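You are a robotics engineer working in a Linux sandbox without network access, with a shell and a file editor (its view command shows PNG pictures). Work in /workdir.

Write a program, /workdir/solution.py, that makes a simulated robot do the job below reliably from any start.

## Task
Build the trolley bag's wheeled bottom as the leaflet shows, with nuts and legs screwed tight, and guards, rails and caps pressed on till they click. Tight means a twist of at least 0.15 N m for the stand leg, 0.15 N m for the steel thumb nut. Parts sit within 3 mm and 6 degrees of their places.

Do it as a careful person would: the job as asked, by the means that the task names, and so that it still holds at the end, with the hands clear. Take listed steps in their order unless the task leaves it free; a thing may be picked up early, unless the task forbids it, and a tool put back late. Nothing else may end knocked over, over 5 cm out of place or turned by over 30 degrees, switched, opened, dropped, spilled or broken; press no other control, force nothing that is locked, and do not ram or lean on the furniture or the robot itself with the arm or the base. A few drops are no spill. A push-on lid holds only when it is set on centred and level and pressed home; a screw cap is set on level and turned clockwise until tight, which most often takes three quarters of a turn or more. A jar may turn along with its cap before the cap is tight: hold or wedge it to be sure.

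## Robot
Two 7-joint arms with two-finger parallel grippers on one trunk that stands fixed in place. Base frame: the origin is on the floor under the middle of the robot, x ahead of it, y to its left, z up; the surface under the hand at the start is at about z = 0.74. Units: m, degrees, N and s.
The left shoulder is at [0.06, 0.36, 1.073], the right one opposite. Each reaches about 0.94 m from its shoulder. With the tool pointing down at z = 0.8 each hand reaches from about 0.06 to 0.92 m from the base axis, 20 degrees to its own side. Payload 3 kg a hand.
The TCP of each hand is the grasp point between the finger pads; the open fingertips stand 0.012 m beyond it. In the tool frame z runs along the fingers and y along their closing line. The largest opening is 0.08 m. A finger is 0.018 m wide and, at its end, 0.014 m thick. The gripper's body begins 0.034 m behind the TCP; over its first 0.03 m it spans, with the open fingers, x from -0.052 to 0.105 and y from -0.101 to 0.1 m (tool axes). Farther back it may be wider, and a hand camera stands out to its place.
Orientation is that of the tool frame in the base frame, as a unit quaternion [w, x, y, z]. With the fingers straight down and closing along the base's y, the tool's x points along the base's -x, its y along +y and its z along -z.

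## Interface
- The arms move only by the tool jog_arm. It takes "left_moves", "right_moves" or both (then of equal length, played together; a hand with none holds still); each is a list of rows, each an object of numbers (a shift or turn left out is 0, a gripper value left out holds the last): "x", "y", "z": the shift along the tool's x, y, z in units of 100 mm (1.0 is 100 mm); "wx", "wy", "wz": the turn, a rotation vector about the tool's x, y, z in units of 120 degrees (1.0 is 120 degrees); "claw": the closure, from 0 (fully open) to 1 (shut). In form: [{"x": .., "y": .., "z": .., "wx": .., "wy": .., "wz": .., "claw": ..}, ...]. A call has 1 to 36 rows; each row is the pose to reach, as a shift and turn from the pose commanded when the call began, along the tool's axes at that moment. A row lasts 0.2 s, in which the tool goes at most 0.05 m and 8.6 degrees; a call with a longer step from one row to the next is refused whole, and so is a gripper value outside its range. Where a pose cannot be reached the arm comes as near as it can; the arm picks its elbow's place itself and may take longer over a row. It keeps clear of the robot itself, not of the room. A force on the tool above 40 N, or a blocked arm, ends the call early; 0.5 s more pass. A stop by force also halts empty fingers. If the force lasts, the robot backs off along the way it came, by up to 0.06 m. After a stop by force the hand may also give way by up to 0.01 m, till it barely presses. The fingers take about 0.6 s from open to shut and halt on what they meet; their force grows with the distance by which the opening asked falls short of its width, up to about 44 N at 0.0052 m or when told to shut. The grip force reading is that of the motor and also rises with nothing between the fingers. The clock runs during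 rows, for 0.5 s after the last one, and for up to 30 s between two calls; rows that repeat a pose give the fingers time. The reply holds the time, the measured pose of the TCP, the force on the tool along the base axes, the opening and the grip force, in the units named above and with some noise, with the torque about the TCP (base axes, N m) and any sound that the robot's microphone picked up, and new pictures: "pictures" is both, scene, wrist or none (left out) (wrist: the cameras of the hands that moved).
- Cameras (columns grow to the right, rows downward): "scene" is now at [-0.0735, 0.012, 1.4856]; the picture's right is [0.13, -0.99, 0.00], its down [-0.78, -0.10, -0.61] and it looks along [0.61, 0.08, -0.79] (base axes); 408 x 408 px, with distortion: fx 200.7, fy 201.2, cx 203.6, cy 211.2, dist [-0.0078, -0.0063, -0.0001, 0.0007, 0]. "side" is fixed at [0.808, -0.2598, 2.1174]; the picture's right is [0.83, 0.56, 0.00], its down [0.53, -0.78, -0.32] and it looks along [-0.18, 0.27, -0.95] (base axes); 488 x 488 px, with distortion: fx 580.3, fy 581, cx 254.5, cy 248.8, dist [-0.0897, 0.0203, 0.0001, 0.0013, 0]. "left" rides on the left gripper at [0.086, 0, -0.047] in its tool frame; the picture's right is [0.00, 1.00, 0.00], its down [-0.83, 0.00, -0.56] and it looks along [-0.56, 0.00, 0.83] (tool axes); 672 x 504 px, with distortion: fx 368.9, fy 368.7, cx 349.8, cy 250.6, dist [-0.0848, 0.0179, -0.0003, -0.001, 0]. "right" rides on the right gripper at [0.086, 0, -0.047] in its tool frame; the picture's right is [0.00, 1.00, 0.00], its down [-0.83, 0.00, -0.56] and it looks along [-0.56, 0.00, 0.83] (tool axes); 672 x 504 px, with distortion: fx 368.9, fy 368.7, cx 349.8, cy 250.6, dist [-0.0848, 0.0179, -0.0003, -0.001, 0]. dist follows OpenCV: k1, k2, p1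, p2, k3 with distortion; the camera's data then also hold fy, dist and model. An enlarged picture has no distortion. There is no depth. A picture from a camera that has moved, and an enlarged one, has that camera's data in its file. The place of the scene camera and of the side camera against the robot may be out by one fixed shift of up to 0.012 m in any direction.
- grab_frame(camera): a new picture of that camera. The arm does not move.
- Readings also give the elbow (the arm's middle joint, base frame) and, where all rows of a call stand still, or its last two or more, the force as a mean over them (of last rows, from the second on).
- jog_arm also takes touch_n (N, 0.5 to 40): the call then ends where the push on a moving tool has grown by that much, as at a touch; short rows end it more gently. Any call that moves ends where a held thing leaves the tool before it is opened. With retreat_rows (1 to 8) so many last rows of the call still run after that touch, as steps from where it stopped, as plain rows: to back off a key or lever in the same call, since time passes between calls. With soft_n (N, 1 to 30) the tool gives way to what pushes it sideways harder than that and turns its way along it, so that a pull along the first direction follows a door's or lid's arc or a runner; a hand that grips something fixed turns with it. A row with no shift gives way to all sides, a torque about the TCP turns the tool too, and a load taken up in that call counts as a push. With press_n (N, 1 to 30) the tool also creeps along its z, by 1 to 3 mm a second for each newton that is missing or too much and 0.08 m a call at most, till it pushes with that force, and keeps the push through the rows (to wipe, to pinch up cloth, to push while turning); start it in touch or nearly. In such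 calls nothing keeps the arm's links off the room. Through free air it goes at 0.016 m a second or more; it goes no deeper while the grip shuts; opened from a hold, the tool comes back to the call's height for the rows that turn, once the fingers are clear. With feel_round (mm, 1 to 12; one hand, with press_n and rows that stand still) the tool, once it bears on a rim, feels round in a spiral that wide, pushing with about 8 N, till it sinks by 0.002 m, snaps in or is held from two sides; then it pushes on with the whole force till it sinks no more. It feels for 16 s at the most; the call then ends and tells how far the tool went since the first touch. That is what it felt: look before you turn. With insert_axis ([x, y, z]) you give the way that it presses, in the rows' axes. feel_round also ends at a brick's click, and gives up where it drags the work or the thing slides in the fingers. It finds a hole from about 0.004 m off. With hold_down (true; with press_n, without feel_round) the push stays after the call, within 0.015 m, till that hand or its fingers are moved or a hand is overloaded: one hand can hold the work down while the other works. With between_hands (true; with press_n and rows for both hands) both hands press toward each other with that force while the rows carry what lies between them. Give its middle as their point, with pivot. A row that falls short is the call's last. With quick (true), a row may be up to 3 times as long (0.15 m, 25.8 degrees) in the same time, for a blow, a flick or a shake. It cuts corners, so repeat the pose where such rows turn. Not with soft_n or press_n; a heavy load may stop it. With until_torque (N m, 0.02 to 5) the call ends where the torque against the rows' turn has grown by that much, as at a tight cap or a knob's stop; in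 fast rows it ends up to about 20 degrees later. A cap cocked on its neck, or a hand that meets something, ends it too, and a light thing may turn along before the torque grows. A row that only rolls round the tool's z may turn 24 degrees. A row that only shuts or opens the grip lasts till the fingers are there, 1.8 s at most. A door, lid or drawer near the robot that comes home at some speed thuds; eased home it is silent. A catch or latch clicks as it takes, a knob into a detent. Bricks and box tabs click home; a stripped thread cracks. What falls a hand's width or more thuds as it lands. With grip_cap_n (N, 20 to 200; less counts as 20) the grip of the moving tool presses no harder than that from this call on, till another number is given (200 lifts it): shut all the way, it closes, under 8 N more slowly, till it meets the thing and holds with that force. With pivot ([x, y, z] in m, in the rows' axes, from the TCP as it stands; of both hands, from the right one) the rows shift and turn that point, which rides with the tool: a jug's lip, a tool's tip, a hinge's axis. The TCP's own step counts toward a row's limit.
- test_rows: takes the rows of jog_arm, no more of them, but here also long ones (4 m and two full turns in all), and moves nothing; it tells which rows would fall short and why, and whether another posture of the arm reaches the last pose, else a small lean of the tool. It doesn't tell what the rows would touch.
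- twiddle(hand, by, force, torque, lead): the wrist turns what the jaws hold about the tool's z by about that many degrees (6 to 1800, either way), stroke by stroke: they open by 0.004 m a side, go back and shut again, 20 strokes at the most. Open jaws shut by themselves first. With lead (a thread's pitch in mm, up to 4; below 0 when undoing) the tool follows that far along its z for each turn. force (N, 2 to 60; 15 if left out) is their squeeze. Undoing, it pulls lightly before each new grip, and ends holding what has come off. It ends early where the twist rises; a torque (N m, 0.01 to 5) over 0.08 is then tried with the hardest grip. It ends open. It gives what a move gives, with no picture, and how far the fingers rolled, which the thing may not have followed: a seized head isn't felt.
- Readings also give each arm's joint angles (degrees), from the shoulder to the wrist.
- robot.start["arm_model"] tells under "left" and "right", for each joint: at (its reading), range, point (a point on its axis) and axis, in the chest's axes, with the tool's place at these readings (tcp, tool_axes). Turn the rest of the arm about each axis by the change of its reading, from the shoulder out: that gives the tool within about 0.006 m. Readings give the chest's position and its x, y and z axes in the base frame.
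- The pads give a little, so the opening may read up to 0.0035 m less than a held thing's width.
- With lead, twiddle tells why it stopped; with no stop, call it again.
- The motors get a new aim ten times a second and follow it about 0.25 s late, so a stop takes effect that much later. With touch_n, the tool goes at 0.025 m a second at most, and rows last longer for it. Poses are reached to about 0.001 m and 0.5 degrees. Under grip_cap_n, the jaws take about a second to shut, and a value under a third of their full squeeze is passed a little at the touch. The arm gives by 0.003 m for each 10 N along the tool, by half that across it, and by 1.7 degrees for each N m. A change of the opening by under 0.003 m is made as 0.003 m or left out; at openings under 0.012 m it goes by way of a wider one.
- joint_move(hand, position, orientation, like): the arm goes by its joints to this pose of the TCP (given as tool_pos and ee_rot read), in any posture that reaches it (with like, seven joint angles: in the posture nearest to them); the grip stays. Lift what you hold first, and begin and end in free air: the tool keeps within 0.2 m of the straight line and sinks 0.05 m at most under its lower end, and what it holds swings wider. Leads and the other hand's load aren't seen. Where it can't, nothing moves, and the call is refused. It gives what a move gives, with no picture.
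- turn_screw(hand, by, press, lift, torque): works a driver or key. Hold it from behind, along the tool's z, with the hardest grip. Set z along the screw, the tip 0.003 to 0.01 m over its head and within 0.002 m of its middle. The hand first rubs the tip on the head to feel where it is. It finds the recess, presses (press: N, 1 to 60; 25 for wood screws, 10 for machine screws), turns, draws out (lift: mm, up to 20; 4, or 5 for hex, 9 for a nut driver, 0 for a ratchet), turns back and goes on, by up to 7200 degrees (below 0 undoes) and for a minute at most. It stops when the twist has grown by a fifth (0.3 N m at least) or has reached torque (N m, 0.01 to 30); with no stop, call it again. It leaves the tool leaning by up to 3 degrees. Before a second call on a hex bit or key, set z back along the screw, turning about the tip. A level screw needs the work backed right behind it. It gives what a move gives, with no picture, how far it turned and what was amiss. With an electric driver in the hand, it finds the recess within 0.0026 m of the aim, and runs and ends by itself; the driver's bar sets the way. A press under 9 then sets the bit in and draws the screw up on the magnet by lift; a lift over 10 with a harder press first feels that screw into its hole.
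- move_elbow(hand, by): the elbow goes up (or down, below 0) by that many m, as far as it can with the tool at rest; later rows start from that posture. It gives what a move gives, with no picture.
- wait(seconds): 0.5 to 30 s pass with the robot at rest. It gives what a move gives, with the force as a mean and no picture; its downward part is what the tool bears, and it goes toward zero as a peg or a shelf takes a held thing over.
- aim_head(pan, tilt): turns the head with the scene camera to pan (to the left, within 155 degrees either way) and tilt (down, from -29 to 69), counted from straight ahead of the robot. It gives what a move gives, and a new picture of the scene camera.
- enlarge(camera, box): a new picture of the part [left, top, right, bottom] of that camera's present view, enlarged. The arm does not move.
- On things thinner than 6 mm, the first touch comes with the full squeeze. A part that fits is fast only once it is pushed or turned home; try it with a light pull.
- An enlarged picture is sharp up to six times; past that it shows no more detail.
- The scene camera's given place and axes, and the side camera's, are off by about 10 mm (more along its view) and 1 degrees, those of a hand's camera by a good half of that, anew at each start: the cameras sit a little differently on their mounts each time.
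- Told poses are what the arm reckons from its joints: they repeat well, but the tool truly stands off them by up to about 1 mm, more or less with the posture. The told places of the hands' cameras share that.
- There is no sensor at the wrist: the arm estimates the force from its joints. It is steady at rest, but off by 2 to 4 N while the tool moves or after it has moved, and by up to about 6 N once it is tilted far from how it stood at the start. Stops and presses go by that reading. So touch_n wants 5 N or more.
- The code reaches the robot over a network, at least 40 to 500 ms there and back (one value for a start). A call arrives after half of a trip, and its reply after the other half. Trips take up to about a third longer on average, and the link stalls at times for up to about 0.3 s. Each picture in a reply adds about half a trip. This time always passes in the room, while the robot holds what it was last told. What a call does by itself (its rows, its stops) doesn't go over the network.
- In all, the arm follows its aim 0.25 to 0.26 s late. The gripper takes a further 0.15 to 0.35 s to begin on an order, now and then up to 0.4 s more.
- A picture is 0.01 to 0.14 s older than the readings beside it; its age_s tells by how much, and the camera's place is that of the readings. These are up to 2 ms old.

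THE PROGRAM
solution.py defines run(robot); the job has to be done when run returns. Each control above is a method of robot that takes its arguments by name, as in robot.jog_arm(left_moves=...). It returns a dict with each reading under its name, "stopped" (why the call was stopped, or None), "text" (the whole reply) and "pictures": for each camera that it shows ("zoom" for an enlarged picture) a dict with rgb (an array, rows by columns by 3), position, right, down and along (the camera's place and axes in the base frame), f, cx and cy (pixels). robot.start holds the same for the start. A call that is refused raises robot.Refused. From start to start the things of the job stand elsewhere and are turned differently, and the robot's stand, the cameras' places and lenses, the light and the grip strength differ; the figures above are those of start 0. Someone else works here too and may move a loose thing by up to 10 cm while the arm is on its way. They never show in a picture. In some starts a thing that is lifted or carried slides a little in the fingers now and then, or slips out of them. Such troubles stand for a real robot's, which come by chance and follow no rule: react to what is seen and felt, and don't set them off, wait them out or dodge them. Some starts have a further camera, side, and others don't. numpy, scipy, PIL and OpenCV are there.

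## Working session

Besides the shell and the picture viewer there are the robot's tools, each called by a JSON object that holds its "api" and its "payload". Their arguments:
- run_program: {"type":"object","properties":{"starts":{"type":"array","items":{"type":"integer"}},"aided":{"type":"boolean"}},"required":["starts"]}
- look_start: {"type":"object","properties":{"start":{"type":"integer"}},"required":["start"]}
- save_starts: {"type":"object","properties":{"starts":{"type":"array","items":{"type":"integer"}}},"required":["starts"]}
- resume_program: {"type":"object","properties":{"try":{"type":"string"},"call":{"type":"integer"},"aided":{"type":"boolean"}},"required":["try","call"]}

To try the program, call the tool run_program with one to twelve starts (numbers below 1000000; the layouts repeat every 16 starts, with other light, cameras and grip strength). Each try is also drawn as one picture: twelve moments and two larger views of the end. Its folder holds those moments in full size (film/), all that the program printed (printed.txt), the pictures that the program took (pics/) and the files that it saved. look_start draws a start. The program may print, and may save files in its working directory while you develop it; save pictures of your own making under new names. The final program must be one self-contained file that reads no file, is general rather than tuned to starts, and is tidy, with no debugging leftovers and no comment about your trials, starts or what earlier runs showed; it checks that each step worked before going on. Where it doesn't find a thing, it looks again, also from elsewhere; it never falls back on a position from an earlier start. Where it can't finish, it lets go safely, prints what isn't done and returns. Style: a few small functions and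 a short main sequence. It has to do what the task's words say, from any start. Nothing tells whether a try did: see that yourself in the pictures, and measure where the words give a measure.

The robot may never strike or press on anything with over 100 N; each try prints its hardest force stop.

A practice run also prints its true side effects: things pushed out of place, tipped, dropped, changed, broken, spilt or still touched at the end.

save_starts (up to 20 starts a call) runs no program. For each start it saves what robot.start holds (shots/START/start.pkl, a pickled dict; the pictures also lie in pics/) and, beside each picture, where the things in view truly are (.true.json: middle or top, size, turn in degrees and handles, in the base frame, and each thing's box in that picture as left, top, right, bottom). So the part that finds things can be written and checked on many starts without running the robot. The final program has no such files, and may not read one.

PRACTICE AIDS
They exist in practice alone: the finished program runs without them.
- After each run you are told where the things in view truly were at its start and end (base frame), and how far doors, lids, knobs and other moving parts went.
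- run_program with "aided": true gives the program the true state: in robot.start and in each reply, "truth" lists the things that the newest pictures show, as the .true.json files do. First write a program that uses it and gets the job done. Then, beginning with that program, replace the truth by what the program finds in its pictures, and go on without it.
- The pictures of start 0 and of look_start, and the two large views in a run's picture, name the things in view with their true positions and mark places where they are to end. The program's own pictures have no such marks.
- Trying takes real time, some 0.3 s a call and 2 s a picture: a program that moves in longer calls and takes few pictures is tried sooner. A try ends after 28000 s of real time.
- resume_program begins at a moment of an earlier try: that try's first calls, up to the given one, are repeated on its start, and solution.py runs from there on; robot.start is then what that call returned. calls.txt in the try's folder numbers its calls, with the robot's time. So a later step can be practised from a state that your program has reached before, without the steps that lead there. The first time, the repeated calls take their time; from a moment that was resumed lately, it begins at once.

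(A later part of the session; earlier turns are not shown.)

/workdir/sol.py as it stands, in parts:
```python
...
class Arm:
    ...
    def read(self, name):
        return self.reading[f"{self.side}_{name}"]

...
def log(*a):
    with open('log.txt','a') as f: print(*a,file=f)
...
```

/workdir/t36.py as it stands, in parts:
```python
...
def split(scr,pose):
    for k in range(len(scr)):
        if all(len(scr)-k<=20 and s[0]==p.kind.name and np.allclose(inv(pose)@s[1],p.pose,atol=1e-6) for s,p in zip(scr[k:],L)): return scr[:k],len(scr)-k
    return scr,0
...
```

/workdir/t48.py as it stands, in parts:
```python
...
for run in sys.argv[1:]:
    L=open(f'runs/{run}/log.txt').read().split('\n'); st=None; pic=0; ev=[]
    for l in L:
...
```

{"api": "run_program", "payload": {"starts": [101,102,103,105,107,108,110,111,112,114], "aided": true}}

```text
start 101: the program ran to its end; ended at 9164 s after 4909 calls; force stops 0; side effects: none; picture: runs/033_start101/film.png
truly, at the start (base frame, m): wheel cradle middle [0.731, 0.535, 0.772], turned -100.0 degrees; trolley wheel middle [0.69, 0.332, 0.776], turned 3.0 degrees; red leg collar middle [0.402, 0.514, 0.749], turned -21.0 degrees; wheel cradle middle [0.721, 0.429, 0.772], turned -93.0 degrees; trolley wheel middle [0.6, 0.332, 0.776], turned 3.0 degrees; red leg collar middle [0.407, 0.399, 0.751], turned 54.0 degrees; kick plate middle [0.695, -0.135, 0.758], turned -90.0 degrees; teal grab handle middle [0.519, -0.135, 0.762], turned -90.0 degrees; steel thumb nut middle [0.549, -0.319, 0.746], turned -107.0 degrees; steel thumb nut middle [0.588, -0.262, 0.754], turned -160.0 degrees; steel thumb nut middle [0.448, -0.211, 0.754], turned 56.0 degrees; steel thumb nut middle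 [0.49, -0.32, 0.746], turned 96.0 degrees; red wheel guard middle [0.532, 0.508, 0.752], turned -90.0 degrees; red wheel guard middle [0.532, 0.42, 0.752], turned -90.0 degrees; stand leg middle [0.609, 0.443, 0.762], turned 121.0 degrees; stand leg middle [0.43, 0.33, 0.762], turned 172.0 degrees
truly, at the end (base frame, m): wheel cradle middle [0.615, 0.011, 0.792], turned -91.0 degrees; trolley wheel middle [0.629, 0.301, 0.769], turned -90.0 degrees; red leg collar middle [0.502, 0.012, 0.772], turned -82.0 degrees; wheel cradle middle [0.617, 0.226, 0.792], turned -90.0 degrees; trolley wheel middle [0.618, 0.227, 0.802], turned 180.0 degrees; red leg collar middle [0.506, 0.228, 0.772], turned 93.0 degrees; kick plate middle [0.642, 0.118, 0.77], turned -91.0 degrees; teal grab handle middle [0.522, 0.12, 0.782], turned -91.0 degrees; steel thumb nut middle [0.668, 0.226, 0.779], turned -68.0 degrees; steel thumb nut middle [0.565, 0.011, 0.779], turned 118.0 degrees; steel thumb nut middle [0.568, 0.227, 0.779], turned -163.0 degrees; steel thumb nut middle [0.665, 0.01, 0.779], turned 155.0 degrees; red wheel guard middle [0.615, 0.011, 0.814], turned -91.0 degrees; red wheel guard middle [0.617, 0.226, 0.814], turned -90.0 degrees; stand leg middle [0.505, 0.228, 0.803], turned 75.0 degrees; stand leg middle [0.502, 0.012, 0.803], turned 39.0 degrees
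Trying again: injected drop.
Trying again: the base has moved.
Trying again: injected drop.
Trying again: injected drop.
Trying again: the nut slides over its thread, so it is the wrong way up.
Trying again: injected drop.
Trying again: the nut does not get tight.
Trying again: the nut does not get tight.
Trying again: the nut does not get tight.
Trying again: the nut does not get tight.
Trying again: the nut does not get tight.
Trying again: the right arm was stopped on its way.
Trying again: the rail does not sit in its place.
Trying again: injected drop.
Trying again: injected drop.
Trying again: there is no way to bring the cap to its place.
Trying again: there is no way to bring the cap to its place.
Trying again: there is no way to bring the cap to its place.
Trying again: there is no way to bring the cap to its place.
Trying again: the cap is not where it was seen.
Trying again: there is no way to bring the cap to its place.
Trying again: there is no way to bring the cap to its place.
Trying again: injected drop.
Trying again: injected drop.
Trying again: there is no way to bring the wheel to its place.
Trying again: there is no way to bring the wheel to its place.
Trying again: there is no way to bring the wheel to its place.
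Trying again: there is no way to bring the wheel to its place.
Trying again: there is no way to bring the wheel to its place.
Trying again: there is no way to bring the wheel to its place.
Trying again: there is no way to bring the wheel to its place.
Trying again: there is no way to bring the wheel to its place.

start 102: the program ran to its end; ended at 5347 s after 2483 calls; force stops 1, the hardest at 40 N; side effects: none; picture: runs/033_start102/film.png
truly, at the start (base frame, m): wheel cradle middle [0.815, 0.508, 0.772], turned -90.0 degrees; trolley wheel middle [0.84, 0.332, 0.776], turned 2.0 degrees; red leg collar middle [0.567, 0.479, 0.752], turned 1.0 degrees; wheel cradle middle [0.885, 0.436, 0.772], turned -97.0 degrees; trolley wheel middle [0.75, 0.332, 0.776], turned 3.0 degrees; red leg collar middle [0.581, 0.583, 0.744], turned -133.0 degrees; kick plate middle [0.845, -0.135, 0.758], turned -90.0 degrees; teal grab handle middle [0.669, -0.135, 0.762], turned -90.0 degrees; steel thumb nut middle [0.85, -0.291, 0.752], turned -178.0 degrees; steel thumb nut middle [0.661, -0.318, 0.746], turned 97.0 degrees; steel thumb nut middle [0.572, -0.268, 0.754], turned 28.0 degrees; steel thumb nut middle [0.629, -0.255, 0.754], turned 90.0 degrees; red wheel guard middle [0.689, 0.531, 0.752], turned 22.0 degrees; red wheel guard middle [0.682, 0.42, 0.752], turned -90.0 degrees; stand leg middle [0.757, 0.427, 0.762], turned -72.0 degrees; stand leg middle [0.616, 0.342, 0.762], turned -55.0 degrees
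truly, at the end (base frame, m): wheel cradle middle [0.765, 0.229, 0.792], turned -90.0 degrees; trolley wheel middle [0.803, 0.293, 0.762], turned -7.0 degrees; red leg collar middle [0.652, 0.229, 0.772], turned -31.0 degrees; wheel cradle middle [0.765, 0.013, 0.792], turned -90.0 degrees; trolley wheel middle [0.764, 0.229, 0.802], turned 0.0 degrees; red leg collar middle [0.652, 0.014, 0.772], turned 149.0 degrees; kick plate middle [0.719, 0.12, 0.77], turned -180.0 degrees; teal grab handle middle [0.67, 0.121, 0.782], turned -90.0 degrees; steel thumb nut middle [0.715, 0.013, 0.779], turned 94.0 degrees; steel thumb nut middle [0.715, 0.229, 0.779], turned 134.0 degrees; steel thumb nut middle [0.815, 0.229, 0.779], turned 78.0 degrees; steel thumb nut middle [0.815, 0.013, 0.779], turned -84.0 degrees; red wheel guard middle [0.739, 0.305, 0.755], turned 87.0 degrees; red wheel guard middle [0.765, 0.229, 0.814], turned -90.0 degrees; stand leg middle [0.694, 0.195, 0.782], turned 51.0 degrees; stand leg middle [0.652, 0.229, 0.803], turned -101.0 degrees
Trying again: injected drop.
Trying again: the left arm was stopped on its way.
Trying again: injected drop.
Trying again: injected drop.
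Trying again: injected drop.
Trying again: injected drop.
Trying again: there is no way to bring the kick plate to its place.
Trying again: there is no way to bring the kick plate to its place.
Trying again: there is no way to bring the kick plate to its place.
Trying again: there is no way to bring the kick plate to its place.
Trying again: there is no way to bring the kick plate to its place.
Trying again: there is no way to bring the kick plate to its place.
Trying again: injected drop.
Trying again: there is no way to bring the rail to its place.
Trying again: the part does not click home.
Trying again: the part does not click home.
Trying again: the part does not click home.
Trying again: there is no way to bring the rail to its place.
Trying again: there is no way to bring the rail to its place.
Trying again: the cap is not where it was seen.
Trying again: injected drop.
Trying again: injected drop.
Trying again: there is no way to bring the leg to its place.
Trying again: there is no way to bring the leg to its place.
Trying again: there is no way to bring the leg to its place.
Trying again: there is no way to bring the leg to its place.
Trying again: there is no way to bring the leg to its place.
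Trying again: there is no way to bring the leg to its place.
Trying again: there is no way to bring the leg to its place.
Trying again: there is no way to bring the wheel to its place.
Trying again: there is no way to bring the wheel to its place.
Trying again: there is no way to bring the wheel to its place.
Trying again: there is no way to bring the wheel to its place.
Trying again: there is no way to bring the wheel to its place.
Trying again: there is no way to bring the wheel to its place.
Trying again: injected drop.
Trying again: there is no way to bring the guard to its place.
Trying again: there is no way to bring the guard to its place.
Trying again: there is no way to bring the guard to its place.
Trying again: there is no way to bring the guard to its place.
Trying again: there is no way to bring the guard to its place.
Trying again: there is no way to bring the guard to its place.

start 103: the program ran to its end; ended at 5630 s after 2580 calls; force stops 0; side effects: none; picture: runs/033_start103/film.png
truly, at the start (base frame, m): wheel cradle middle [0.715, 0.508, 0.772], turned -90.0 degrees; trolley wheel middle [0.74, 0.332, 0.776], turned 7.0 degrees; red leg collar middle [0.471, 0.452, 0.752], turned 170.0 degrees; wheel cradle middle [0.715, 0.42, 0.772], turned -90.0 degrees; trolley wheel middle [0.65, 0.332, 0.776], turned 7.0 degrees; red leg collar middle [0.46, 0.584, 0.744], turned 168.0 degrees; kick plate middle [0.745, -0.135, 0.758], turned -90.0 degrees; teal grab handle middle [0.569, -0.135, 0.762], turned -90.0 degrees; steel thumb nut middle [0.482, -0.221, 0.754], turned -110.0 degrees; steel thumb nut middle [0.76, -0.289, 0.752], turned 28.0 degrees; steel thumb nut middle [0.553, -0.315, 0.746], turned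 62.0 degrees; steel thumb nut middle [0.608, -0.319, 0.746], turned 158.0 degrees; red wheel guard middle [0.582, 0.508, 0.752], turned -90.0 degrees; red wheel guard middle [0.582, 0.42, 0.752], turned -90.0 degrees; stand leg middle [0.566, 0.356, 0.762], turned 0.0 degrees; stand leg middle [0.502, 0.394, 0.762], turned -9.0 degrees
truly, at the end (base frame, m): wheel cradle middle [0.668, 0.013, 0.792], turned -91.0 degrees; trolley wheel middle [0.673, 0.23, 0.802], turned 179.0 degrees; red leg collar middle [0.555, 0.015, 0.772], turned 137.0 degrees; wheel cradle middle [0.672, 0.229, 0.792], turned -91.0 degrees; trolley wheel middle [0.669, 0.013, 0.802], turned 179.0 degrees; red leg collar middle [0.56, 0.231, 0.772], turned 152.0 degrees; kick plate middle [0.695, 0.121, 0.77], turned -91.0 degrees; teal grab handle middle [0.576, 0.123, 0.782], turned -91.0 degrees; steel thumb nut middle [0.718, 0.012, 0.779], turned 48.0 degrees; steel thumb nut middle [0.618, 0.014, 0.779], turned 7.0 degrees; steel thumb nut middle [0.722, 0.228, 0.779], turned 49.0 degrees; steel thumb nut middle [0.622, 0.23, 0.779], turned 123.0 degrees; red wheel guard middle [0.668, 0.013, 0.814], turned -91.0 degrees; red wheel guard middle [0.672, 0.229, 0.814], turned -91.0 degrees; stand leg middle [0.555, 0.015, 0.803], turned -136.0 degrees; stand leg middle [0.559, 0.231, 0.803], turned 179.0 degrees
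Trying again: injected drop.
Trying again: the cradle has slipped in the fingers.
Trying again: the cradle has slipped in the fingers.
Trying again: the right arm was stopped on its way.
Trying again: injected drop.
Trying again: injected drop.
Trying again: the left arm was stopped on its way.
Trying again: injected drop.
Trying again: injected drop.
Trying again: no rail is to be seen.
Trying again: the rail has slipped in the fingers.
Trying again: there is no way to bring the rail to its place.
Trying again: there is no way to bring the rail to its place.
Trying again: there is no way to bring the rail to its place.
Trying again: there is no way to bring the rail to its place.
Trying again: injected drop.
Trying again: injected drop.
Trying again: injected drop.
Trying again: the leg is not where it was seen.
Trying again: injected drop.
Trying again: the leg is not where it was seen.
Trying again: the wheel has slipped in the fingers.

start 105: the program ran to its end; ended at 7579 s after 4879 calls; force stops 0; side effects: none; picture: runs/033_start105/film.png
truly, at the start (base frame, m): wheel cradle middle [0.626, 0.449, 0.772], turned 77.0 degrees; trolley wheel middle [0.59, 0.282, 0.776], turned 9.0 degrees; red leg collar middle [0.31, 0.481, 0.752], turned -145.0 degrees; wheel cradle middle [0.565, 0.37, 0.772], turned -90.0 degrees; trolley wheel middle [0.5, 0.282, 0.776], turned 9.0 degrees; red leg collar middle [0.305, 0.336, 0.75], turned -41.0 degrees; kick plate middle [0.595, -0.185, 0.758], turned -90.0 degrees; teal grab handle middle [0.419, -0.185, 0.762], turned -90.0 degrees; steel thumb nut middle [0.388, -0.366, 0.746], turned 117.0 degrees; steel thumb nut middle [0.556, -0.331, 0.754], turned -85.0 degrees; steel thumb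 nut middle [0.49, -0.364, 0.746], turned -99.0 degrees; steel thumb nut middle [0.618, -0.305, 0.754], turned 173.0 degrees; red wheel guard middle [0.432, 0.458, 0.752], turned -90.0 degrees; red wheel guard middle [0.432, 0.37, 0.752], turned -90.0 degrees; stand leg middle [0.423, 0.296, 0.762], turned 135.0 degrees; stand leg middle [0.368, 0.276, 0.762], turned -85.0 degrees
truly, at the end (base frame, m): wheel cradle middle [0.514, -0.038, 0.792], turned 90.0 degrees; trolley wheel middle [0.515, -0.038, 0.802], turned -180.0 degrees; red leg collar middle [0.402, -0.038, 0.772], turned 138.0 degrees; wheel cradle middle [0.516, 0.178, 0.792], turned -90.0 degrees; trolley wheel middle [0.517, 0.177, 0.802], turned 180.0 degrees; red leg collar middle [0.403, 0.179, 0.772], turned -116.0 degrees; kick plate middle [0.54, 0.069, 0.77], turned -90.0 degrees; teal grab handle middle [0.421, 0.07, 0.782], turned -90.0 degrees; steel thumb nut middle [0.465, -0.038, 0.779], turned -166.0 degrees; steel thumb nut middle [0.466, 0.178, 0.779], turned -71.0 degrees; steel thumb nut middle [0.565, -0.038, 0.779], turned 29.0 degrees; steel thumb nut middle [0.566, 0.178, 0.779], turned -178.0 degrees; red wheel guard middle [0.516, 0.178, 0.814], turned -90.0 degrees; red wheel guard middle [0.379, 0.296, 0.774], turned -123.0 degrees; stand leg middle [0.403, 0.179, 0.804], turned -123.0 degrees; stand leg middle [0.402, -0.037, 0.803], turned 42.0 degrees
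Trying again: injected drop.
Trying again: injected drop.
Trying again: the right arm was stopped on its way.
Trying again: injected drop.
Trying again: the nut does not get tight.
Trying again: the nut does not get tight.
Trying again: the nut does not get tight.
Trying again: the nut does not get tight.
Trying again: the nut does not get tight.
Trying again: injected drop.
Trying again: injected drop.
Trying again: injected drop.
Trying again: injected drop.
Trying again: injected drop.
Trying again: injected drop.
Trying again: the left arm does not get to the place.
Trying again: the left arm does not get to the place.
Trying again: the right arm does not get to the place.
Trying again: the right arm does not get to the place.
Trying again: the right arm does not get to the place.
Trying again: the right arm does not get to the place.

start 107: the program ran to its end; ended at 5175 s after 2106 calls; force stops 0; side effects: none; picture: runs/033_start107/film.png
truly, at the start (base frame, m): wheel cradle middle [0.665, 0.308, 0.772], turned -90.0 degrees; trolley wheel middle [0.69, 0.132, 0.776], turned 3.0 degrees; red leg collar middle [0.41, 0.373, 0.744], turned -115.0 degrees; wheel cradle middle [0.665, 0.22, 0.772], turned -90.0 degrees; trolley wheel middle [0.6, 0.132, 0.776], turned 3.0 degrees; red leg collar middle [0.429, 0.232, 0.752], turned 138.0 degrees; kick plate middle [0.696, -0.334, 0.758], turned -90.0 degrees; teal grab handle middle [0.52, -0.335, 0.762], turned -90.0 degrees; steel thumb nut middle [0.478, -0.518, 0.746], turned -145.0 degrees; steel thumb nut middle [0.48, -0.403, 0.754], turned 87.0 degrees; steel thumb nut middle [0.551, -0.484, 0.754], turned -72.0 degrees; steel thumb nut middle [0.707, -0.433, 0.754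], turned -128.0 degrees; red wheel guard middle [0.532, 0.308, 0.752], turned -90.0 degrees; red wheel guard middle [0.53, 0.241, 0.752], turned 95.0 degrees; stand leg middle [0.515, 0.132, 0.774], turned 90.0 degrees; stand leg middle [0.451, 0.315, 0.762], turned 110.0 degrees
truly, at the end (base frame, m): wheel cradle middle [0.615, 0.028, 0.792], turned -90.0 degrees; trolley wheel middle [0.614, 0.028, 0.802], turned 0.0 degrees; red leg collar middle [0.503, 0.028, 0.772], turned -58.0 degrees; wheel cradle middle [0.617, -0.188, 0.792], turned -90.0 degrees; trolley wheel middle [0.183, 0.004, 0.066], turned -171.0 degrees; red leg collar middle [0.503, -0.187, 0.772], turned 135.0 degrees; kick plate middle [0.642, -0.079, 0.77], turned -90.0 degrees; teal grab handle middle [0.521, -0.08, 0.782], turned -90.0 degrees; steel thumb nut middle [0.566, 0.029, 0.779], turned -62.0 degrees; steel thumb nut middle [0.494, -0.239, 0.752], turned 145.0 degrees; steel thumb nut middle [0.666, 0.029, 0.779], turned -43.0 degrees; steel thumb nut middle [0.666, -0.187, 0.779], turned -60.0 degrees; red wheel guard middle [0.617, -0.188, 0.814], turned -90.0 degrees; red wheel guard middle [0.615, 0.028, 0.814], turned 90.0 degrees; stand leg middle [0.503, -0.188, 0.803], turned 160.0 degrees; stand leg middle [0.503, 0.028, 0.803], turned 44.0 degrees
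Trying again: the cradle is not where it was seen.
Trying again: injected drop.
Trying again: injected drop.
Trying again: the nut slides over its thread, so it is the wrong way up.
Trying again: there is no way to bring the nut to its place.
Trying again: there is no way to bring the nut to its place.
Trying again: the nut is not where it was seen.
Trying again: there is no way to bring the nut to its place.
Trying again: injected drop.
Trying again: the nut is not where it was seen.
Trying again: injected drop.
Trying again: there is no way to bring the rail to its place.
Trying again: there is no way to bring the rail to its place.
Trying again: there is no way to bring the rail to its place.
Trying again: there is no way to bring the rail to its place.
Trying again: there is no way to bring the rail to its place.
Trying again: there is no way to bring the rail to its place.
Trying again: injected drop.
Trying again: injected drop.
Trying again: injected drop.
Trying again: injected drop.
Trying again: injected drop.
Trying again: no wheel is to be seen.
Trying again: no wheel is to be seen.
Trying again: no wheel is to be seen.
Trying again: no wheel is to be seen.
Trying again: no wheel is to be seen.
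Trying again: no wheel is to be seen.

start 108: the program ran to its end; ended at 6028 s after 3566 calls; force stops 1, the hardest at 40 N; side effects: none; picture: runs/033_start108/film.png
truly, at the start (base frame, m): wheel cradle middle [0.743, 0.442, 0.772], turned -36.0 degrees; trolley wheel middle [0.74, 0.232, 0.776], turned 4.0 degrees; red leg collar middle [0.46, 0.448, 0.75], turned -88.0 degrees; wheel cradle middle [0.715, 0.32, 0.772], turned -90.0 degrees; trolley wheel middle [0.65, 0.232, 0.776], turned 4.0 degrees; red leg collar middle [0.493, 0.32, 0.752], turned -90.0 degrees; kick plate middle [0.745, -0.235, 0.758], turned -90.0 degrees; teal grab handle middle [0.569, -0.235, 0.762], turned -90.0 degrees; steel thumb nut middle [0.47, -0.412, 0.746], turned 12.0 degrees; steel thumb nut middle [0.639, -0.423, 0.746], turned -3.0 degrees; steel thumb nut middle [0.574, -0.417, 0.746], turned -9.0 degrees; steel thumb nut middle [0.738, -0.419, 0.746], turned 63.0 degrees; red wheel guard middle [0.582, 0.408, 0.752], turned -90.0 degrees; red wheel guard middle [0.582, 0.32, 0.752], turned -90.0 degrees; stand leg middle [0.579, 0.25, 0.762], turned -58.0 degrees; stand leg middle [0.475, 0.27, 0.762], turned 141.0 degrees
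truly, at the end (base frame, m): wheel cradle middle [0.668, 0.127, 0.792], turned -91.0 degrees; trolley wheel middle [0.668, -0.089, 0.802], turned 179.0 degrees; red leg collar middle [0.554, -0.087, 0.772], turned -80.0 degrees; wheel cradle middle [0.667, -0.088, 0.792], turned -91.0 degrees; trolley wheel middle [0.668, 0.128, 0.802], turned -1.0 degrees; red leg collar middle [0.556, 0.128, 0.772], turned -123.0 degrees; kick plate middle [0.693, 0.02, 0.77], turned -90.0 degrees; teal grab handle middle [0.573, 0.02, 0.782], turned -90.0 degrees; steel thumb nut middle [0.718, 0.127, 0.779], turned 44.0 degrees; steel thumb nut middle [0.617, -0.088, 0.779], turned 41.0 degrees; steel thumb nut middle [0.618, 0.128, 0.779], turned -57.0 degrees; steel thumb nut middle [0.717, -0.089, 0.779], turned -126.0 degrees; red wheel guard middle [0.667, -0.088, 0.814], turned -91.0 degrees; red wheel guard middle [0.668, 0.127, 0.814], turned -91.0 degrees; stand leg middle [0.555, 0.128, 0.803], turned -151.0 degrees; stand leg middle [0.554, -0.088, 0.803], turned 62.0 degrees
Trying again: injected drop.
Trying again: injected drop.
Trying again: the fingers have missed the part.
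Trying again: injected drop.
Trying again: the nut slides over its thread, so it is the wrong way up.
Trying again: injected drop.
Trying again: the nut slides over its thread, so it is the wrong way up.
Trying again: the nut does not get tight.
Trying again: the nut does not get tight.
Trying again: injected drop.
Trying again: the rail is not where it was seen.
Trying again: injected drop.
Trying again: injected drop.
Trying again: the rail cannot be made out.
Trying again: injected drop.
Trying again: injected drop.
Trying again: injected drop.
Trying again: injected drop.
Trying again: injected drop.
Trying again: injected drop.

start 110: the program ran to its end; ended at 7827 s after 2925 calls; force stops 1, the hardest at 47 N; side effects: none; picture: runs/033_start110/film.png
truly, at the start (base frame, m): wheel cradle middle [0.702, 0.334, 0.771], turned -47.0 degrees; trolley wheel middle [0.64, 0.132, 0.776], turned 6.0 degrees; red leg collar middle [0.358, 0.284, 0.751], turned 117.0 degrees; wheel cradle middle [0.615, 0.22, 0.772], turned -90.0 degrees; trolley wheel middle [0.55, 0.132, 0.776], turned 6.0 degrees; red leg collar middle [0.393, 0.22, 0.752], turned -90.0 degrees; kick plate middle [0.645, -0.335, 0.758], turned -90.0 degrees; teal grab handle middle [0.427, -0.369, 0.762], turned -133.0 degrees; steel thumb nut middle [0.615, -0.505, 0.746], turned -92.0 degrees; steel thumb nut middle [0.663, -0.468, 0.754], turned 147.0 degrees; steel thumb nut middle [0.497, -0.49, 0.752], turned -113.0 degrees; steel thumb nut middle [0.379, -0.459, 0.754], turned 157.0 degrees; red wheel guard middle [0.449, 0.335, 0.752], turned -136.0 degrees; red wheel guard middle [0.482, 0.22, 0.752], turned -90.0 degrees; stand leg middle [0.381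, 0.106, 0.762], turned 170.0 degrees; stand leg middle [0.372, 0.373, 0.754], turned 7.0 degrees
truly, at the end (base frame, m): wheel cradle middle [0.565, 0.028, 0.792], turned -90.0 degrees; trolley wheel middle [0.767, 0.162, 0.76], turned -62.0 degrees; red leg collar middle [0.452, -0.187, 0.772], turned -139.0 degrees; wheel cradle middle [0.565, -0.187, 0.792], turned -91.0 degrees; trolley wheel middle [0.566, 0.027, 0.802], turned -180.0 degrees; red leg collar middle [0.451, 0.029, 0.772], turned -170.0 degrees; kick plate middle [0.59, -0.08, 0.77], turned -90.0 degrees; teal grab handle middle [0.469, -0.079, 0.782], turned -90.0 degrees; steel thumb nut middle [0.515, -0.187, 0.779], turned 169.0 degrees; steel thumb nut middle [0.514, 0.029, 0.779], turned 173.0 degrees; steel thumb nut middle [0.553, -0.396, 0.76], turned 116.0 degrees; steel thumb nut middle [0.614, 0.029, 0.779], turned -164.0 degrees; red wheel guard middle [0.565, -0.187, 0.814], turned -91.0 degrees; red wheel guard middle [0.565, 0.028, 0.814], turned -90.0 degrees; stand leg middle [0.451, 0.029, 0.803], turned -50.0 degrees; stand leg middle [0.452, -0.187, 0.803], turned 22.0 degrees
Trying again: the cradle has slipped in the fingers.
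Trying again: the cradle is not where it was seen.
Trying again: injected drop.
Trying again: injected drop.
Trying again: injected drop.
Trying again: the nut is not where it was seen.
Trying again: the fingers do not get down to the part.
Trying again: the nut is not where it was seen.
Trying again: the right arm does not get to the place.
Trying again: the nut is not where it was seen.
Trying again: the nut is not where it was seen.
Trying again: injected drop.
Trying again: injected drop.
Trying again: injected drop.
Trying again: the rail is not where it was seen.
Trying again: the rail is not where it was seen.
Trying again: injected drop.
Trying again: injected drop.
Trying again: injected drop.
Trying again: injected drop.
Trying again: injected drop.
Trying again: injected drop.
Trying again: the fingers do not get down to the part.
Trying again: the fingers do not get down to the part.
Trying again: the fingers do not get down to the part.
Trying again: the fingers do not get down to the part.
Trying again: injected drop.
Trying again: there is no way to bring the wheel to its place.
Trying again: there is no way to bring the wheel to its place.
Trying again: there is no way to bring the wheel to its place.
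Trying again: there is no way to bring the wheel to its place.
Trying again: there is no way to bring the wheel to its place.
Trying again: there is no way to bring the wheel to its place.
Trying again: there is no way to bring the wheel to its place.
Trying again: there is no way to bring the wheel to its place.
Trying again: injected drop.
Trying again: injected drop.

start 111: the program ran to its end; ended at 7167 s after 4627 calls; force stops 0; side effects: none; picture: runs/033_start111/film.png
truly, at the start (base frame, m): wheel cradle middle [0.777, 0.425, 0.772], turned 130.0 degrees; trolley wheel middle [0.74, 0.232, 0.776], turned 7.0 degrees; red leg collar middle [0.477, 0.426, 0.752], turned -106.0 degrees; wheel cradle middle [0.715, 0.32, 0.772], turned -90.0 degrees; trolley wheel middle [0.65, 0.232, 0.776], turned 7.0 degrees; red leg collar middle [0.455, 0.361, 0.75], turned -146.0 degrees; kick plate middle [0.745, -0.235, 0.758], turned -90.0 degrees; teal grab handle middle [0.569, -0.235, 0.762], turned -90.0 degrees; steel thumb nut middle [0.739, -0.392, 0.751], turned -64.0 degrees; steel thumb nut middle [0.526, -0.41, 0.746], turned 12.0 degrees; steel thumb nut middle [0.478, -0.419, 0.746], turned -97.0 degrees; steel thumb nut middle [0.526, -0.311, 0.754], turned 89.0 degrees; red wheel guard middle [0.563, 0.4, 0.752], turned 108.0 degrees; red wheel guard middle [0.582, 0.32, 0.752], turned -90.0 degrees; stand leg middle [0.565, 0.232, 0.774], turned 90.0 degrees; stand leg middle [0.497, 0.232, 0.774], turned 90.0 degrees
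truly, at the end (base frame, m): wheel cradle middle [0.665, -0.088, 0.792], turned 90.0 degrees; trolley wheel middle [0.666, 0.129, 0.802], turned 0.0 degrees; red leg collar middle [0.553, 0.128, 0.772], turned -135.0 degrees; wheel cradle middle [0.666, 0.129, 0.792], turned -90.0 degrees; trolley wheel middle [0.664, -0.088, 0.802], turned 0.0 degrees; red leg collar middle [0.551, -0.087, 0.772], turned -171.0 degrees; kick plate middle [0.691, 0.02, 0.77], turned -90.0 degrees; teal grab handle middle [0.57, 0.02, 0.782], turned -90.0 degrees; steel thumb nut middle [0.615, -0.087, 0.779], turned -143.0 degrees; steel thumb nut middle [0.616, 0.128, 0.779], turned -72.0 degrees; steel thumb nut middle [0.716, 0.128, 0.779], turned 41.0 degrees; steel thumb nut middle [0.715, -0.088, 0.779], turned 88.0 degrees; red wheel guard middle [0.665, -0.088, 0.814], turned -90.0 degrees; red wheel guard middle [0.666, 0.129, 0.814], turned -90.0 degrees; stand leg middle [0.553, 0.129, 0.803], turned 148.0 degrees; stand leg middle [0.552, -0.087, 0.803], turned 113.0 degrees
Trying again: injected drop.
Trying again: injected drop.
Trying again: the left arm was stopped on its way.
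Trying again: the nut has slipped in the fingers.
Trying again: the nut is not where it was seen.
Trying again: injected drop.
Trying again: the nut does not get tight.
Trying again: the nut does not get tight.
Trying again: the nut does not get tight.
Trying again: the nut does not get tight.
Trying again: the nut does not get tight.
Trying again: injected drop.
Trying again: the kick plate is not where it was seen.
Trying again: the kick plate is not where it was seen.
Trying again: injected drop.
Trying again: the right arm was stopped on its way.
Trying again: injected drop.
Trying again: the leg has slipped in the fingers.
Trying again: the wheel has slipped in the fingers.
Trying again: injected drop.
Trying again: injected drop.

start 112: the program ran to its end; ended at 5994 s after 2599 calls; force stops 0; side effects: none; picture: runs/033_start112/film.png
truly, at the start (base frame, m): wheel cradle middle [0.665, 0.508, 0.772], turned -90.0 degrees; trolley wheel middle [0.69, 0.332, 0.776], turned 11.0 degrees; red leg collar middle [0.439, 0.572, 0.744], turned -5.0 degrees; wheel cradle middle [0.665, 0.42, 0.772], turned -90.0 degrees; trolley wheel middle [0.6, 0.332, 0.776], turned 11.0 degrees; red leg collar middle [0.415, 0.386, 0.752], turned -107.0 degrees; kick plate middle [0.695, -0.135, 0.758], turned -90.0 degrees; teal grab handle middle [0.519, -0.135, 0.762], turned -90.0 degrees; steel thumb nut middle [0.712, -0.265, 0.754], turned -11.0 degrees; steel thumb nut middle [0.426, -0.203, 0.754], turned -157.0 degrees; steel thumb nut middle [0.508, -0.315, 0.746], turned -44.0 degrees; steel thumb nut middle [0.424, -0.248, 0.754], turned -40.0 degrees; red wheel guard middle [0.532, 0.508, 0.752], turned -90.0 degrees; red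 wheel guard middle [0.532, 0.42, 0.752], turned -90.0 degrees; stand leg middle [0.521, 0.306, 0.762], turned -109.0 degrees; stand leg middle [0.447, 0.332, 0.774], turned 90.0 degrees
truly, at the end (base frame, m): wheel cradle middle [0.618, 0.219, 0.792], turned -88.0 degrees; trolley wheel middle [0.789, 0.104, 0.76], turned 102.0 degrees; red leg collar middle [0.505, 0.216, 0.772], turned 86.0 degrees; wheel cradle middle [0.625, 0.004, 0.792], turned -88.0 degrees; trolley wheel middle [0.619, 0.219, 0.802], turned -178.0 degrees; red leg collar middle [0.513, 0.001, 0.772], turned -91.0 degrees; kick plate middle [0.647, 0.112, 0.77], turned -88.0 degrees; teal grab handle middle [0.528, 0.108, 0.782], turned -88.0 degrees; steel thumb nut middle [0.569, 0.218, 0.779], turned 5.0 degrees; steel thumb nut middle [0.669, 0.221, 0.779], turned 14.0 degrees; steel thumb nut middle [0.675, 0.005, 0.779], turned -95.0 degrees; steel thumb nut middle [0.575, 0.002, 0.779], turned 85.0 degrees; red wheel guard middle [0.625, 0.004, 0.814], turned -88.0 degrees; red wheel guard middle [0.618, 0.219, 0.814], turned -88.0 degrees; stand leg middle [0.506, 0.216, 0.803], turned 4.0 degrees; stand leg middle [0.462, 0.083, 0.753], turned 175.0 degrees
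Trying again: injected drop.
Trying again: the left arm was stopped on its way.
Trying again: injected drop.
Trying again: injected drop.
Trying again: injected drop.
Trying again: the nut is not where it was seen.
Trying again: the nut is not where it was seen.
Trying again: injected drop.
Trying again: injected drop.
Trying again: the rail is not where it was seen.
Trying again: the rail is not where it was seen.
Trying again: the rail is not where it was seen.
Trying again: injected drop.
Trying again: the fingers do not get down to the part.
Trying again: the rail has slipped in the fingers.
Trying again: injected drop.
Trying again: injected drop.
Trying again: injected drop.
Trying again: injected drop.
Trying again: there is no way to bring the leg to its place.
Trying again: there is no way to bring the leg to its place.
Trying again: there is no way to bring the leg to its place.
Trying again: there is no way to bring the leg to its place.
Trying again: there is no way to bring the leg to its place.
Trying again: injected drop.
Trying again: there is no way to bring the wheel to its place.
Trying again: there is no way to bring the wheel to its place.
Trying again: there is no way to bring the wheel to its place.
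Trying again: there is no way to bring the wheel to its place.
Trying again: there is no way to bring the wheel to its place.

start 114: the program ran to its end; ended at 3548 s after 1642 calls; force stops 0; side effects: none; picture: runs/033_start114/film.png
truly, at the start (base frame, m): wheel cradle middle [0.615, 0.408, 0.772], turned -90.0 degrees; trolley wheel middle [0.64, 0.232, 0.776], turned 8.0 degrees; red leg collar middle [0.421, 0.472, 0.744], turned -130.0 degrees; wheel cradle middle [0.615, 0.32, 0.772], turned -90.0 degrees; trolley wheel middle [0.55, 0.232, 0.776], turned 8.0 degrees; red leg collar middle [0.398, 0.373, 0.752], turned -150.0 degrees; kick plate middle [0.645, -0.235, 0.758], turned -90.0 degrees; teal grab handle middle [0.469, -0.235, 0.762], turned -90.0 degrees; steel thumb nut middle [0.377, -0.411, 0.746], turned 2.0 degrees; steel thumb nut middle [0.381, -0.275, 0.754], turned 153.0 degrees; steel thumb nut middle [0.508, -0.333, 0.754], turned 143.0 degrees; steel thumb nut middle [0.535, -0.414, 0.746], turned 50.0 degrees; red wheel guard middle [0.482, 0.408, 0.752], turned -90.0 degrees; red wheel guard middle [0.491, 0.324, 0.752], turned 115.0 degrees; stand leg middle [0.489, 0.218, 0.762], turned -42.0 degrees; stand leg middle [0.377, 0.268, 0.762], turned -136.0 degrees
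truly, at the end (base frame, m): wheel cradle middle [0.577, 0.129, 0.792], turned -92.0 degrees; trolley wheel middle [0.577, 0.129, 0.802], turned -2.0 degrees; red leg collar middle [0.459, -0.084, 0.772], turned 103.0 degrees; wheel cradle middle [0.571, -0.087, 0.792], turned -92.0 degrees; trolley wheel middle [0.572, -0.087, 0.802], turned 178.0 degrees; red leg collar middle [0.465, 0.132, 0.772], turned 178.0 degrees; kick plate middle [0.6, 0.02, 0.77], turned -92.0 degrees; teal grab handle middle [0.48, 0.024, 0.782], turned -92.0 degrees; steel thumb nut middle [0.522, -0.086, 0.779], turned -43.0 degrees; steel thumb nut middle [0.528, 0.13, 0.779], turned -138.0 degrees; steel thumb nut middle [0.622, -0.088, 0.779], turned 153.0 degrees; red wheel guard middle [0.571, -0.087, 0.814], turned -92.0 degrees; red wheel guard middle [0.577, 0.129, 0.814], turned 88.0 degrees; stand leg middle [0.465, 0.132, 0.803], turned 66.0 degrees; stand leg middle [0.459, -0.084, 0.803], turned 144.0 degrees; skid rail middle [0.618, 0.02, 0.779], turned 88.0 degrees
Trying again: injected drop.
Trying again: the cradle is not where it was seen.
Trying again: injected drop.
Trying again: injected drop.
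Trying again: injected drop.
Trying again: injected drop.
Trying again: injected drop.
Trying again: injected drop.
```

```bash
cd /workdir; cat > t49.py <<'E'
# t49.py RUN:s0:s1 compact log between states
import sys,re,os
DEF=os.environ.get('R','033')
for a in sys.argv[1:]:
    run,s0,s1=(a.split(':')+[a.split(':')[-1]])[:3]; L=open(f'runs/{DEF}_start{run}/log.txt' if run.isdigit() else f'runs/{run}/log.txt').read().split('\n'); st=-1; out=[]; pic=0
    for l in L:
        if l.startswith('STATE'): st=int(l.split()[1])
        if l.startswith('   picture'): pic=int(l.split()[1])
        if int(s0)<=st<=int(s1):
            w=l.split(); V=[','.join(str(round(float(x))) for x in m.replace(',',' ').split()) for m in re.findall(r'\[([-\d\. e,]+)\]',l)]
            if l.startswith('measure'): t=l.split(']')[1].split(); out.append(f"p{pic}m({V[0]} t{float(t[0]):.0f} {t[1]})")
            if l.startswith('hunt'): t=l.split(']')[2].split(); out.append(f"p{pic}H({V[1]} t{t[0]} {t[1]})")
            if l.startswith('cost') and w[1]=='inf': out.append(f'c(s{w[5]} f{w[7]} n{w[8]})')
            if l.startswith('INJECT'): out.append(f'INJ@p{pic}')
            if l.startswith('taken'): out.append('take')
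            if l.startswith(('lowered','felt')): out.append(l[0]+V[0].split(',')[2])
            if l.startswith(('tight','loose')): out.append(w[0])
            if l.startswith('gap'): out.append('g'+V[0].split(',')[2])
            if l.startswith('TROUBLE') and 'injected' not in l: out.append('T:'+' '.join(w[-3:]))
    o=[]
    for x in out:
        if x=='take' and o and o[-1][0]=='g': continue
        if not(o and o[-1]==x): o.append(x)
    print(a,' '.join(o)[:int(os.environ.get('N',600))])
E
for r in runs/033_*; do echo $r $(awk '/^STATE/{s=$2} /^GIVING/{printf "%s ",s} /does not get tight/{printf "(t%s) ",s}' $r/log.txt); done; N=900 python3 t49.py 101:3:5 105:2:5 108:4:5 111:3:5
```

```text
runs/033_start101 (t5) (t5) (t5) (t5) (t5) 5 11 17
runs/033_start102 6 7 15 17 19
runs/033_start103 8
runs/033_start105 (t4) (t4) (t4) (t4) (t4) 4 19
runs/033_start107 5 8 17
runs/033_start108 (t5) (t5)
runs/033_start110 4 17
runs/033_start111 (t3) (t3) (t3) (t3) (t3) 3
runs/033_start112 8 15 17
runs/033_start114
101:3:5 p67m(448,-212,752 t0 0.58) p69m(447,-213,754 t0 0.54) take INJ@p69 g2 g0 p82m(558,190,775 t14 0.69) p83m(558,191,776 t17 0.55) take l8 g7 g5 g4 g2 g1 g0 tight g0 p101m(490,-321,745 t0 0.72) p102m(489,-321,745 t0 0.63) take INJ@p102 g1 g-1 p115m(535,-178,756 t0 0.62) p116m(535,-178,756 t0 0.62) take l0 T:wrong way up g1 g0 p132m(535,-180,753 t174 0.64) p133m(535,-180,753 t174 0.62) take l1 p136m(485,116,780 t88 0.52) p137m(486,116,779 t88 0.48) take l-3 p140m(493,42,772 t0 0.71) p142m(492,43,773 t0 0.55) take l7 g7 g6 g5 g3 g2 g1 loose g1 g0 loose g0 tight g0 p171m(588,-263,753 t0 0.6) p172m(588,-263,753 t0 0.55) take INJ@p172 g-2 g14 p185m(572,51,773 t0 0.67) p186m(572,51,774 t0 0.72) take l8 g1 loose g1 g0 loose g0 g1 loose g1 loose g1 loose g1 loose g1 loose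 g1 loose g0 g1 loose g1 g0 loose g1 loose g0 g1 loose g0 loose g1 loose T:not get tight g0 g2 g0 loose g0 loose g0 loose g0 loose
105:2:5 p29m(492,-366,745 t0 0.72) p30m(492,-366,746 t0 0.63) take INJ@p30 g1 g0 p43m(620,-306,753 t0 0.67) p44m(620,-306,753 t0 0.62) take l7 g7 g6 g4 g3 g2 g1 loose g0 loose g0 tight g0 p74m(390,-368,745 t0 0.78) p75m(390,-368,746 t0 0.7) take T:on its way g0 p88m(558,-333,753 t0 0.69) p89m(558,-333,753 t0 0.57) take l7 g8 g6 g5 g3 g2 g1 loose g0 tight g0 p110m(510,-258,752 t0 0.68) p111m(509,-257,753 t0 0.59) take INJ@p111 g13 g2 p124m(545,-3,773 t0 0.75) p125m(544,-3,774 t0 0.73) take l8 g0 loose g0 loose g0 g1 loose g0 loose g0 loose g0 loose g-1 g0 loose g0 loose g0 loose g-1 g0 loose g0 loose g0 loose g-1 g0 loose g0 loose g0 loose T:not get tight g2 g0 loose g0 loose g0 g1 loose g0 loose g0 loose g-1 g0 loose g0 loose g0 loose g0 g-1 loose g0 loose g0 loose g0 loose g0 loose g0 loose g-1 g0 loose T:not get tight g-1 g0 g-1 g0 loose g0 loose g0 g1 loose g0 g1 loose g0 loose g0 loose g0 lo
108:4:5 p106m(641,-422,744 t0 0.68) p107m(640,-422,744 t0 0.58) take T:missed the part g-3 g2 p120m(583,-408,745 t0 0.7) p121m(582,-408,745 t0 0.57) take INJ@p121 g-2 g-3 p136H(654,-226,760 t89 0.54) p138H(655,-226,759 t89 0.56) p140m(654,-226,760 t89 0.47) p141m(655,-226,759 t88 0.53) take l0 p144m(587,-104,781 t92 0.5) p146m(588,-103,780 t92 0.57) take l-1 p149m(546,22,772 t0 0.65) p151m(544,22,774 t0 0.61) take l0 T:wrong way up g10 g-1 p167m(709,-296,759 t35 0.67) p168m(709,-296,760 t41 0.61) take l7 g8 g6 g5 g4 g5 g3 g2 g1 loose g1 loose g0 g1 loose g0 loose g0 tight g0 p210m(551,19,772 t173 0.66) p211m(551,19,772 t173 0.67) take INJ@p211 g0 g-2 p224m(576,17,772 t0 0.67) p226m(575,17,774 t0 0.61) take l0 T:wrong way up g0 g-2 p242m(576,16,772 t172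 0.68) p243m(576,16,772 t172 0.67) take l2 p246m(546,15,781 t89 0.6) p247m(546,15,780 t90 0.57) take l0 p250m(552,17,772 t0 0.68) p251m(552,17,773
111:3:5 p138m(738,-393,751 t22 0.57) p139m(738,-393,750 t23 0.51) take INJ@p139 g1 g0 p152m(459,-126,745 t0 0.56) p154m(459,-126,746 t0 0.56) take l8 g0 loose g1 g0 loose g0 g1 loose g1 loose g0 g1 loose g1 loose g0 loose g0 loose g0 g1 loose g0 loose g0 loose g1 g0 loose g0 g1 loose g0 loose g0 loose T:not get tight g-1 g0 g1 loose g0 g1 loose g0 loose g0 loose g0 loose g0 loose g1 g0 loose g0 loose g0 loose g0 loose g0 loose g0 loose g0 g1 loose g0 loose g0 loose T:not get tight g0 g-1 g0 loose g1 g0 loose g0 loose g1 g0 loose g0 g1 loose g1 loose g1 loose g0 loose g1 g0 loose g1 g0 loose g0 loose g1 loose g1 loose g0 g1 loose g0 loose T:not get tight g0 g-1 g0 g1 loose g1 loose g0 loose g1 g0 loose g0 g1 loose g1 g0 loose g0 g1 loose g1 g0 loose g0 g1 loose g0 g1 loose g1 loose g1 g0 loose g0 g1 loose g1 g0 loose g0 T:not get tight g0 g-1 g0 loose g1 loose g0 g1 g0 loose g1 loose g0 g1 loose 
```

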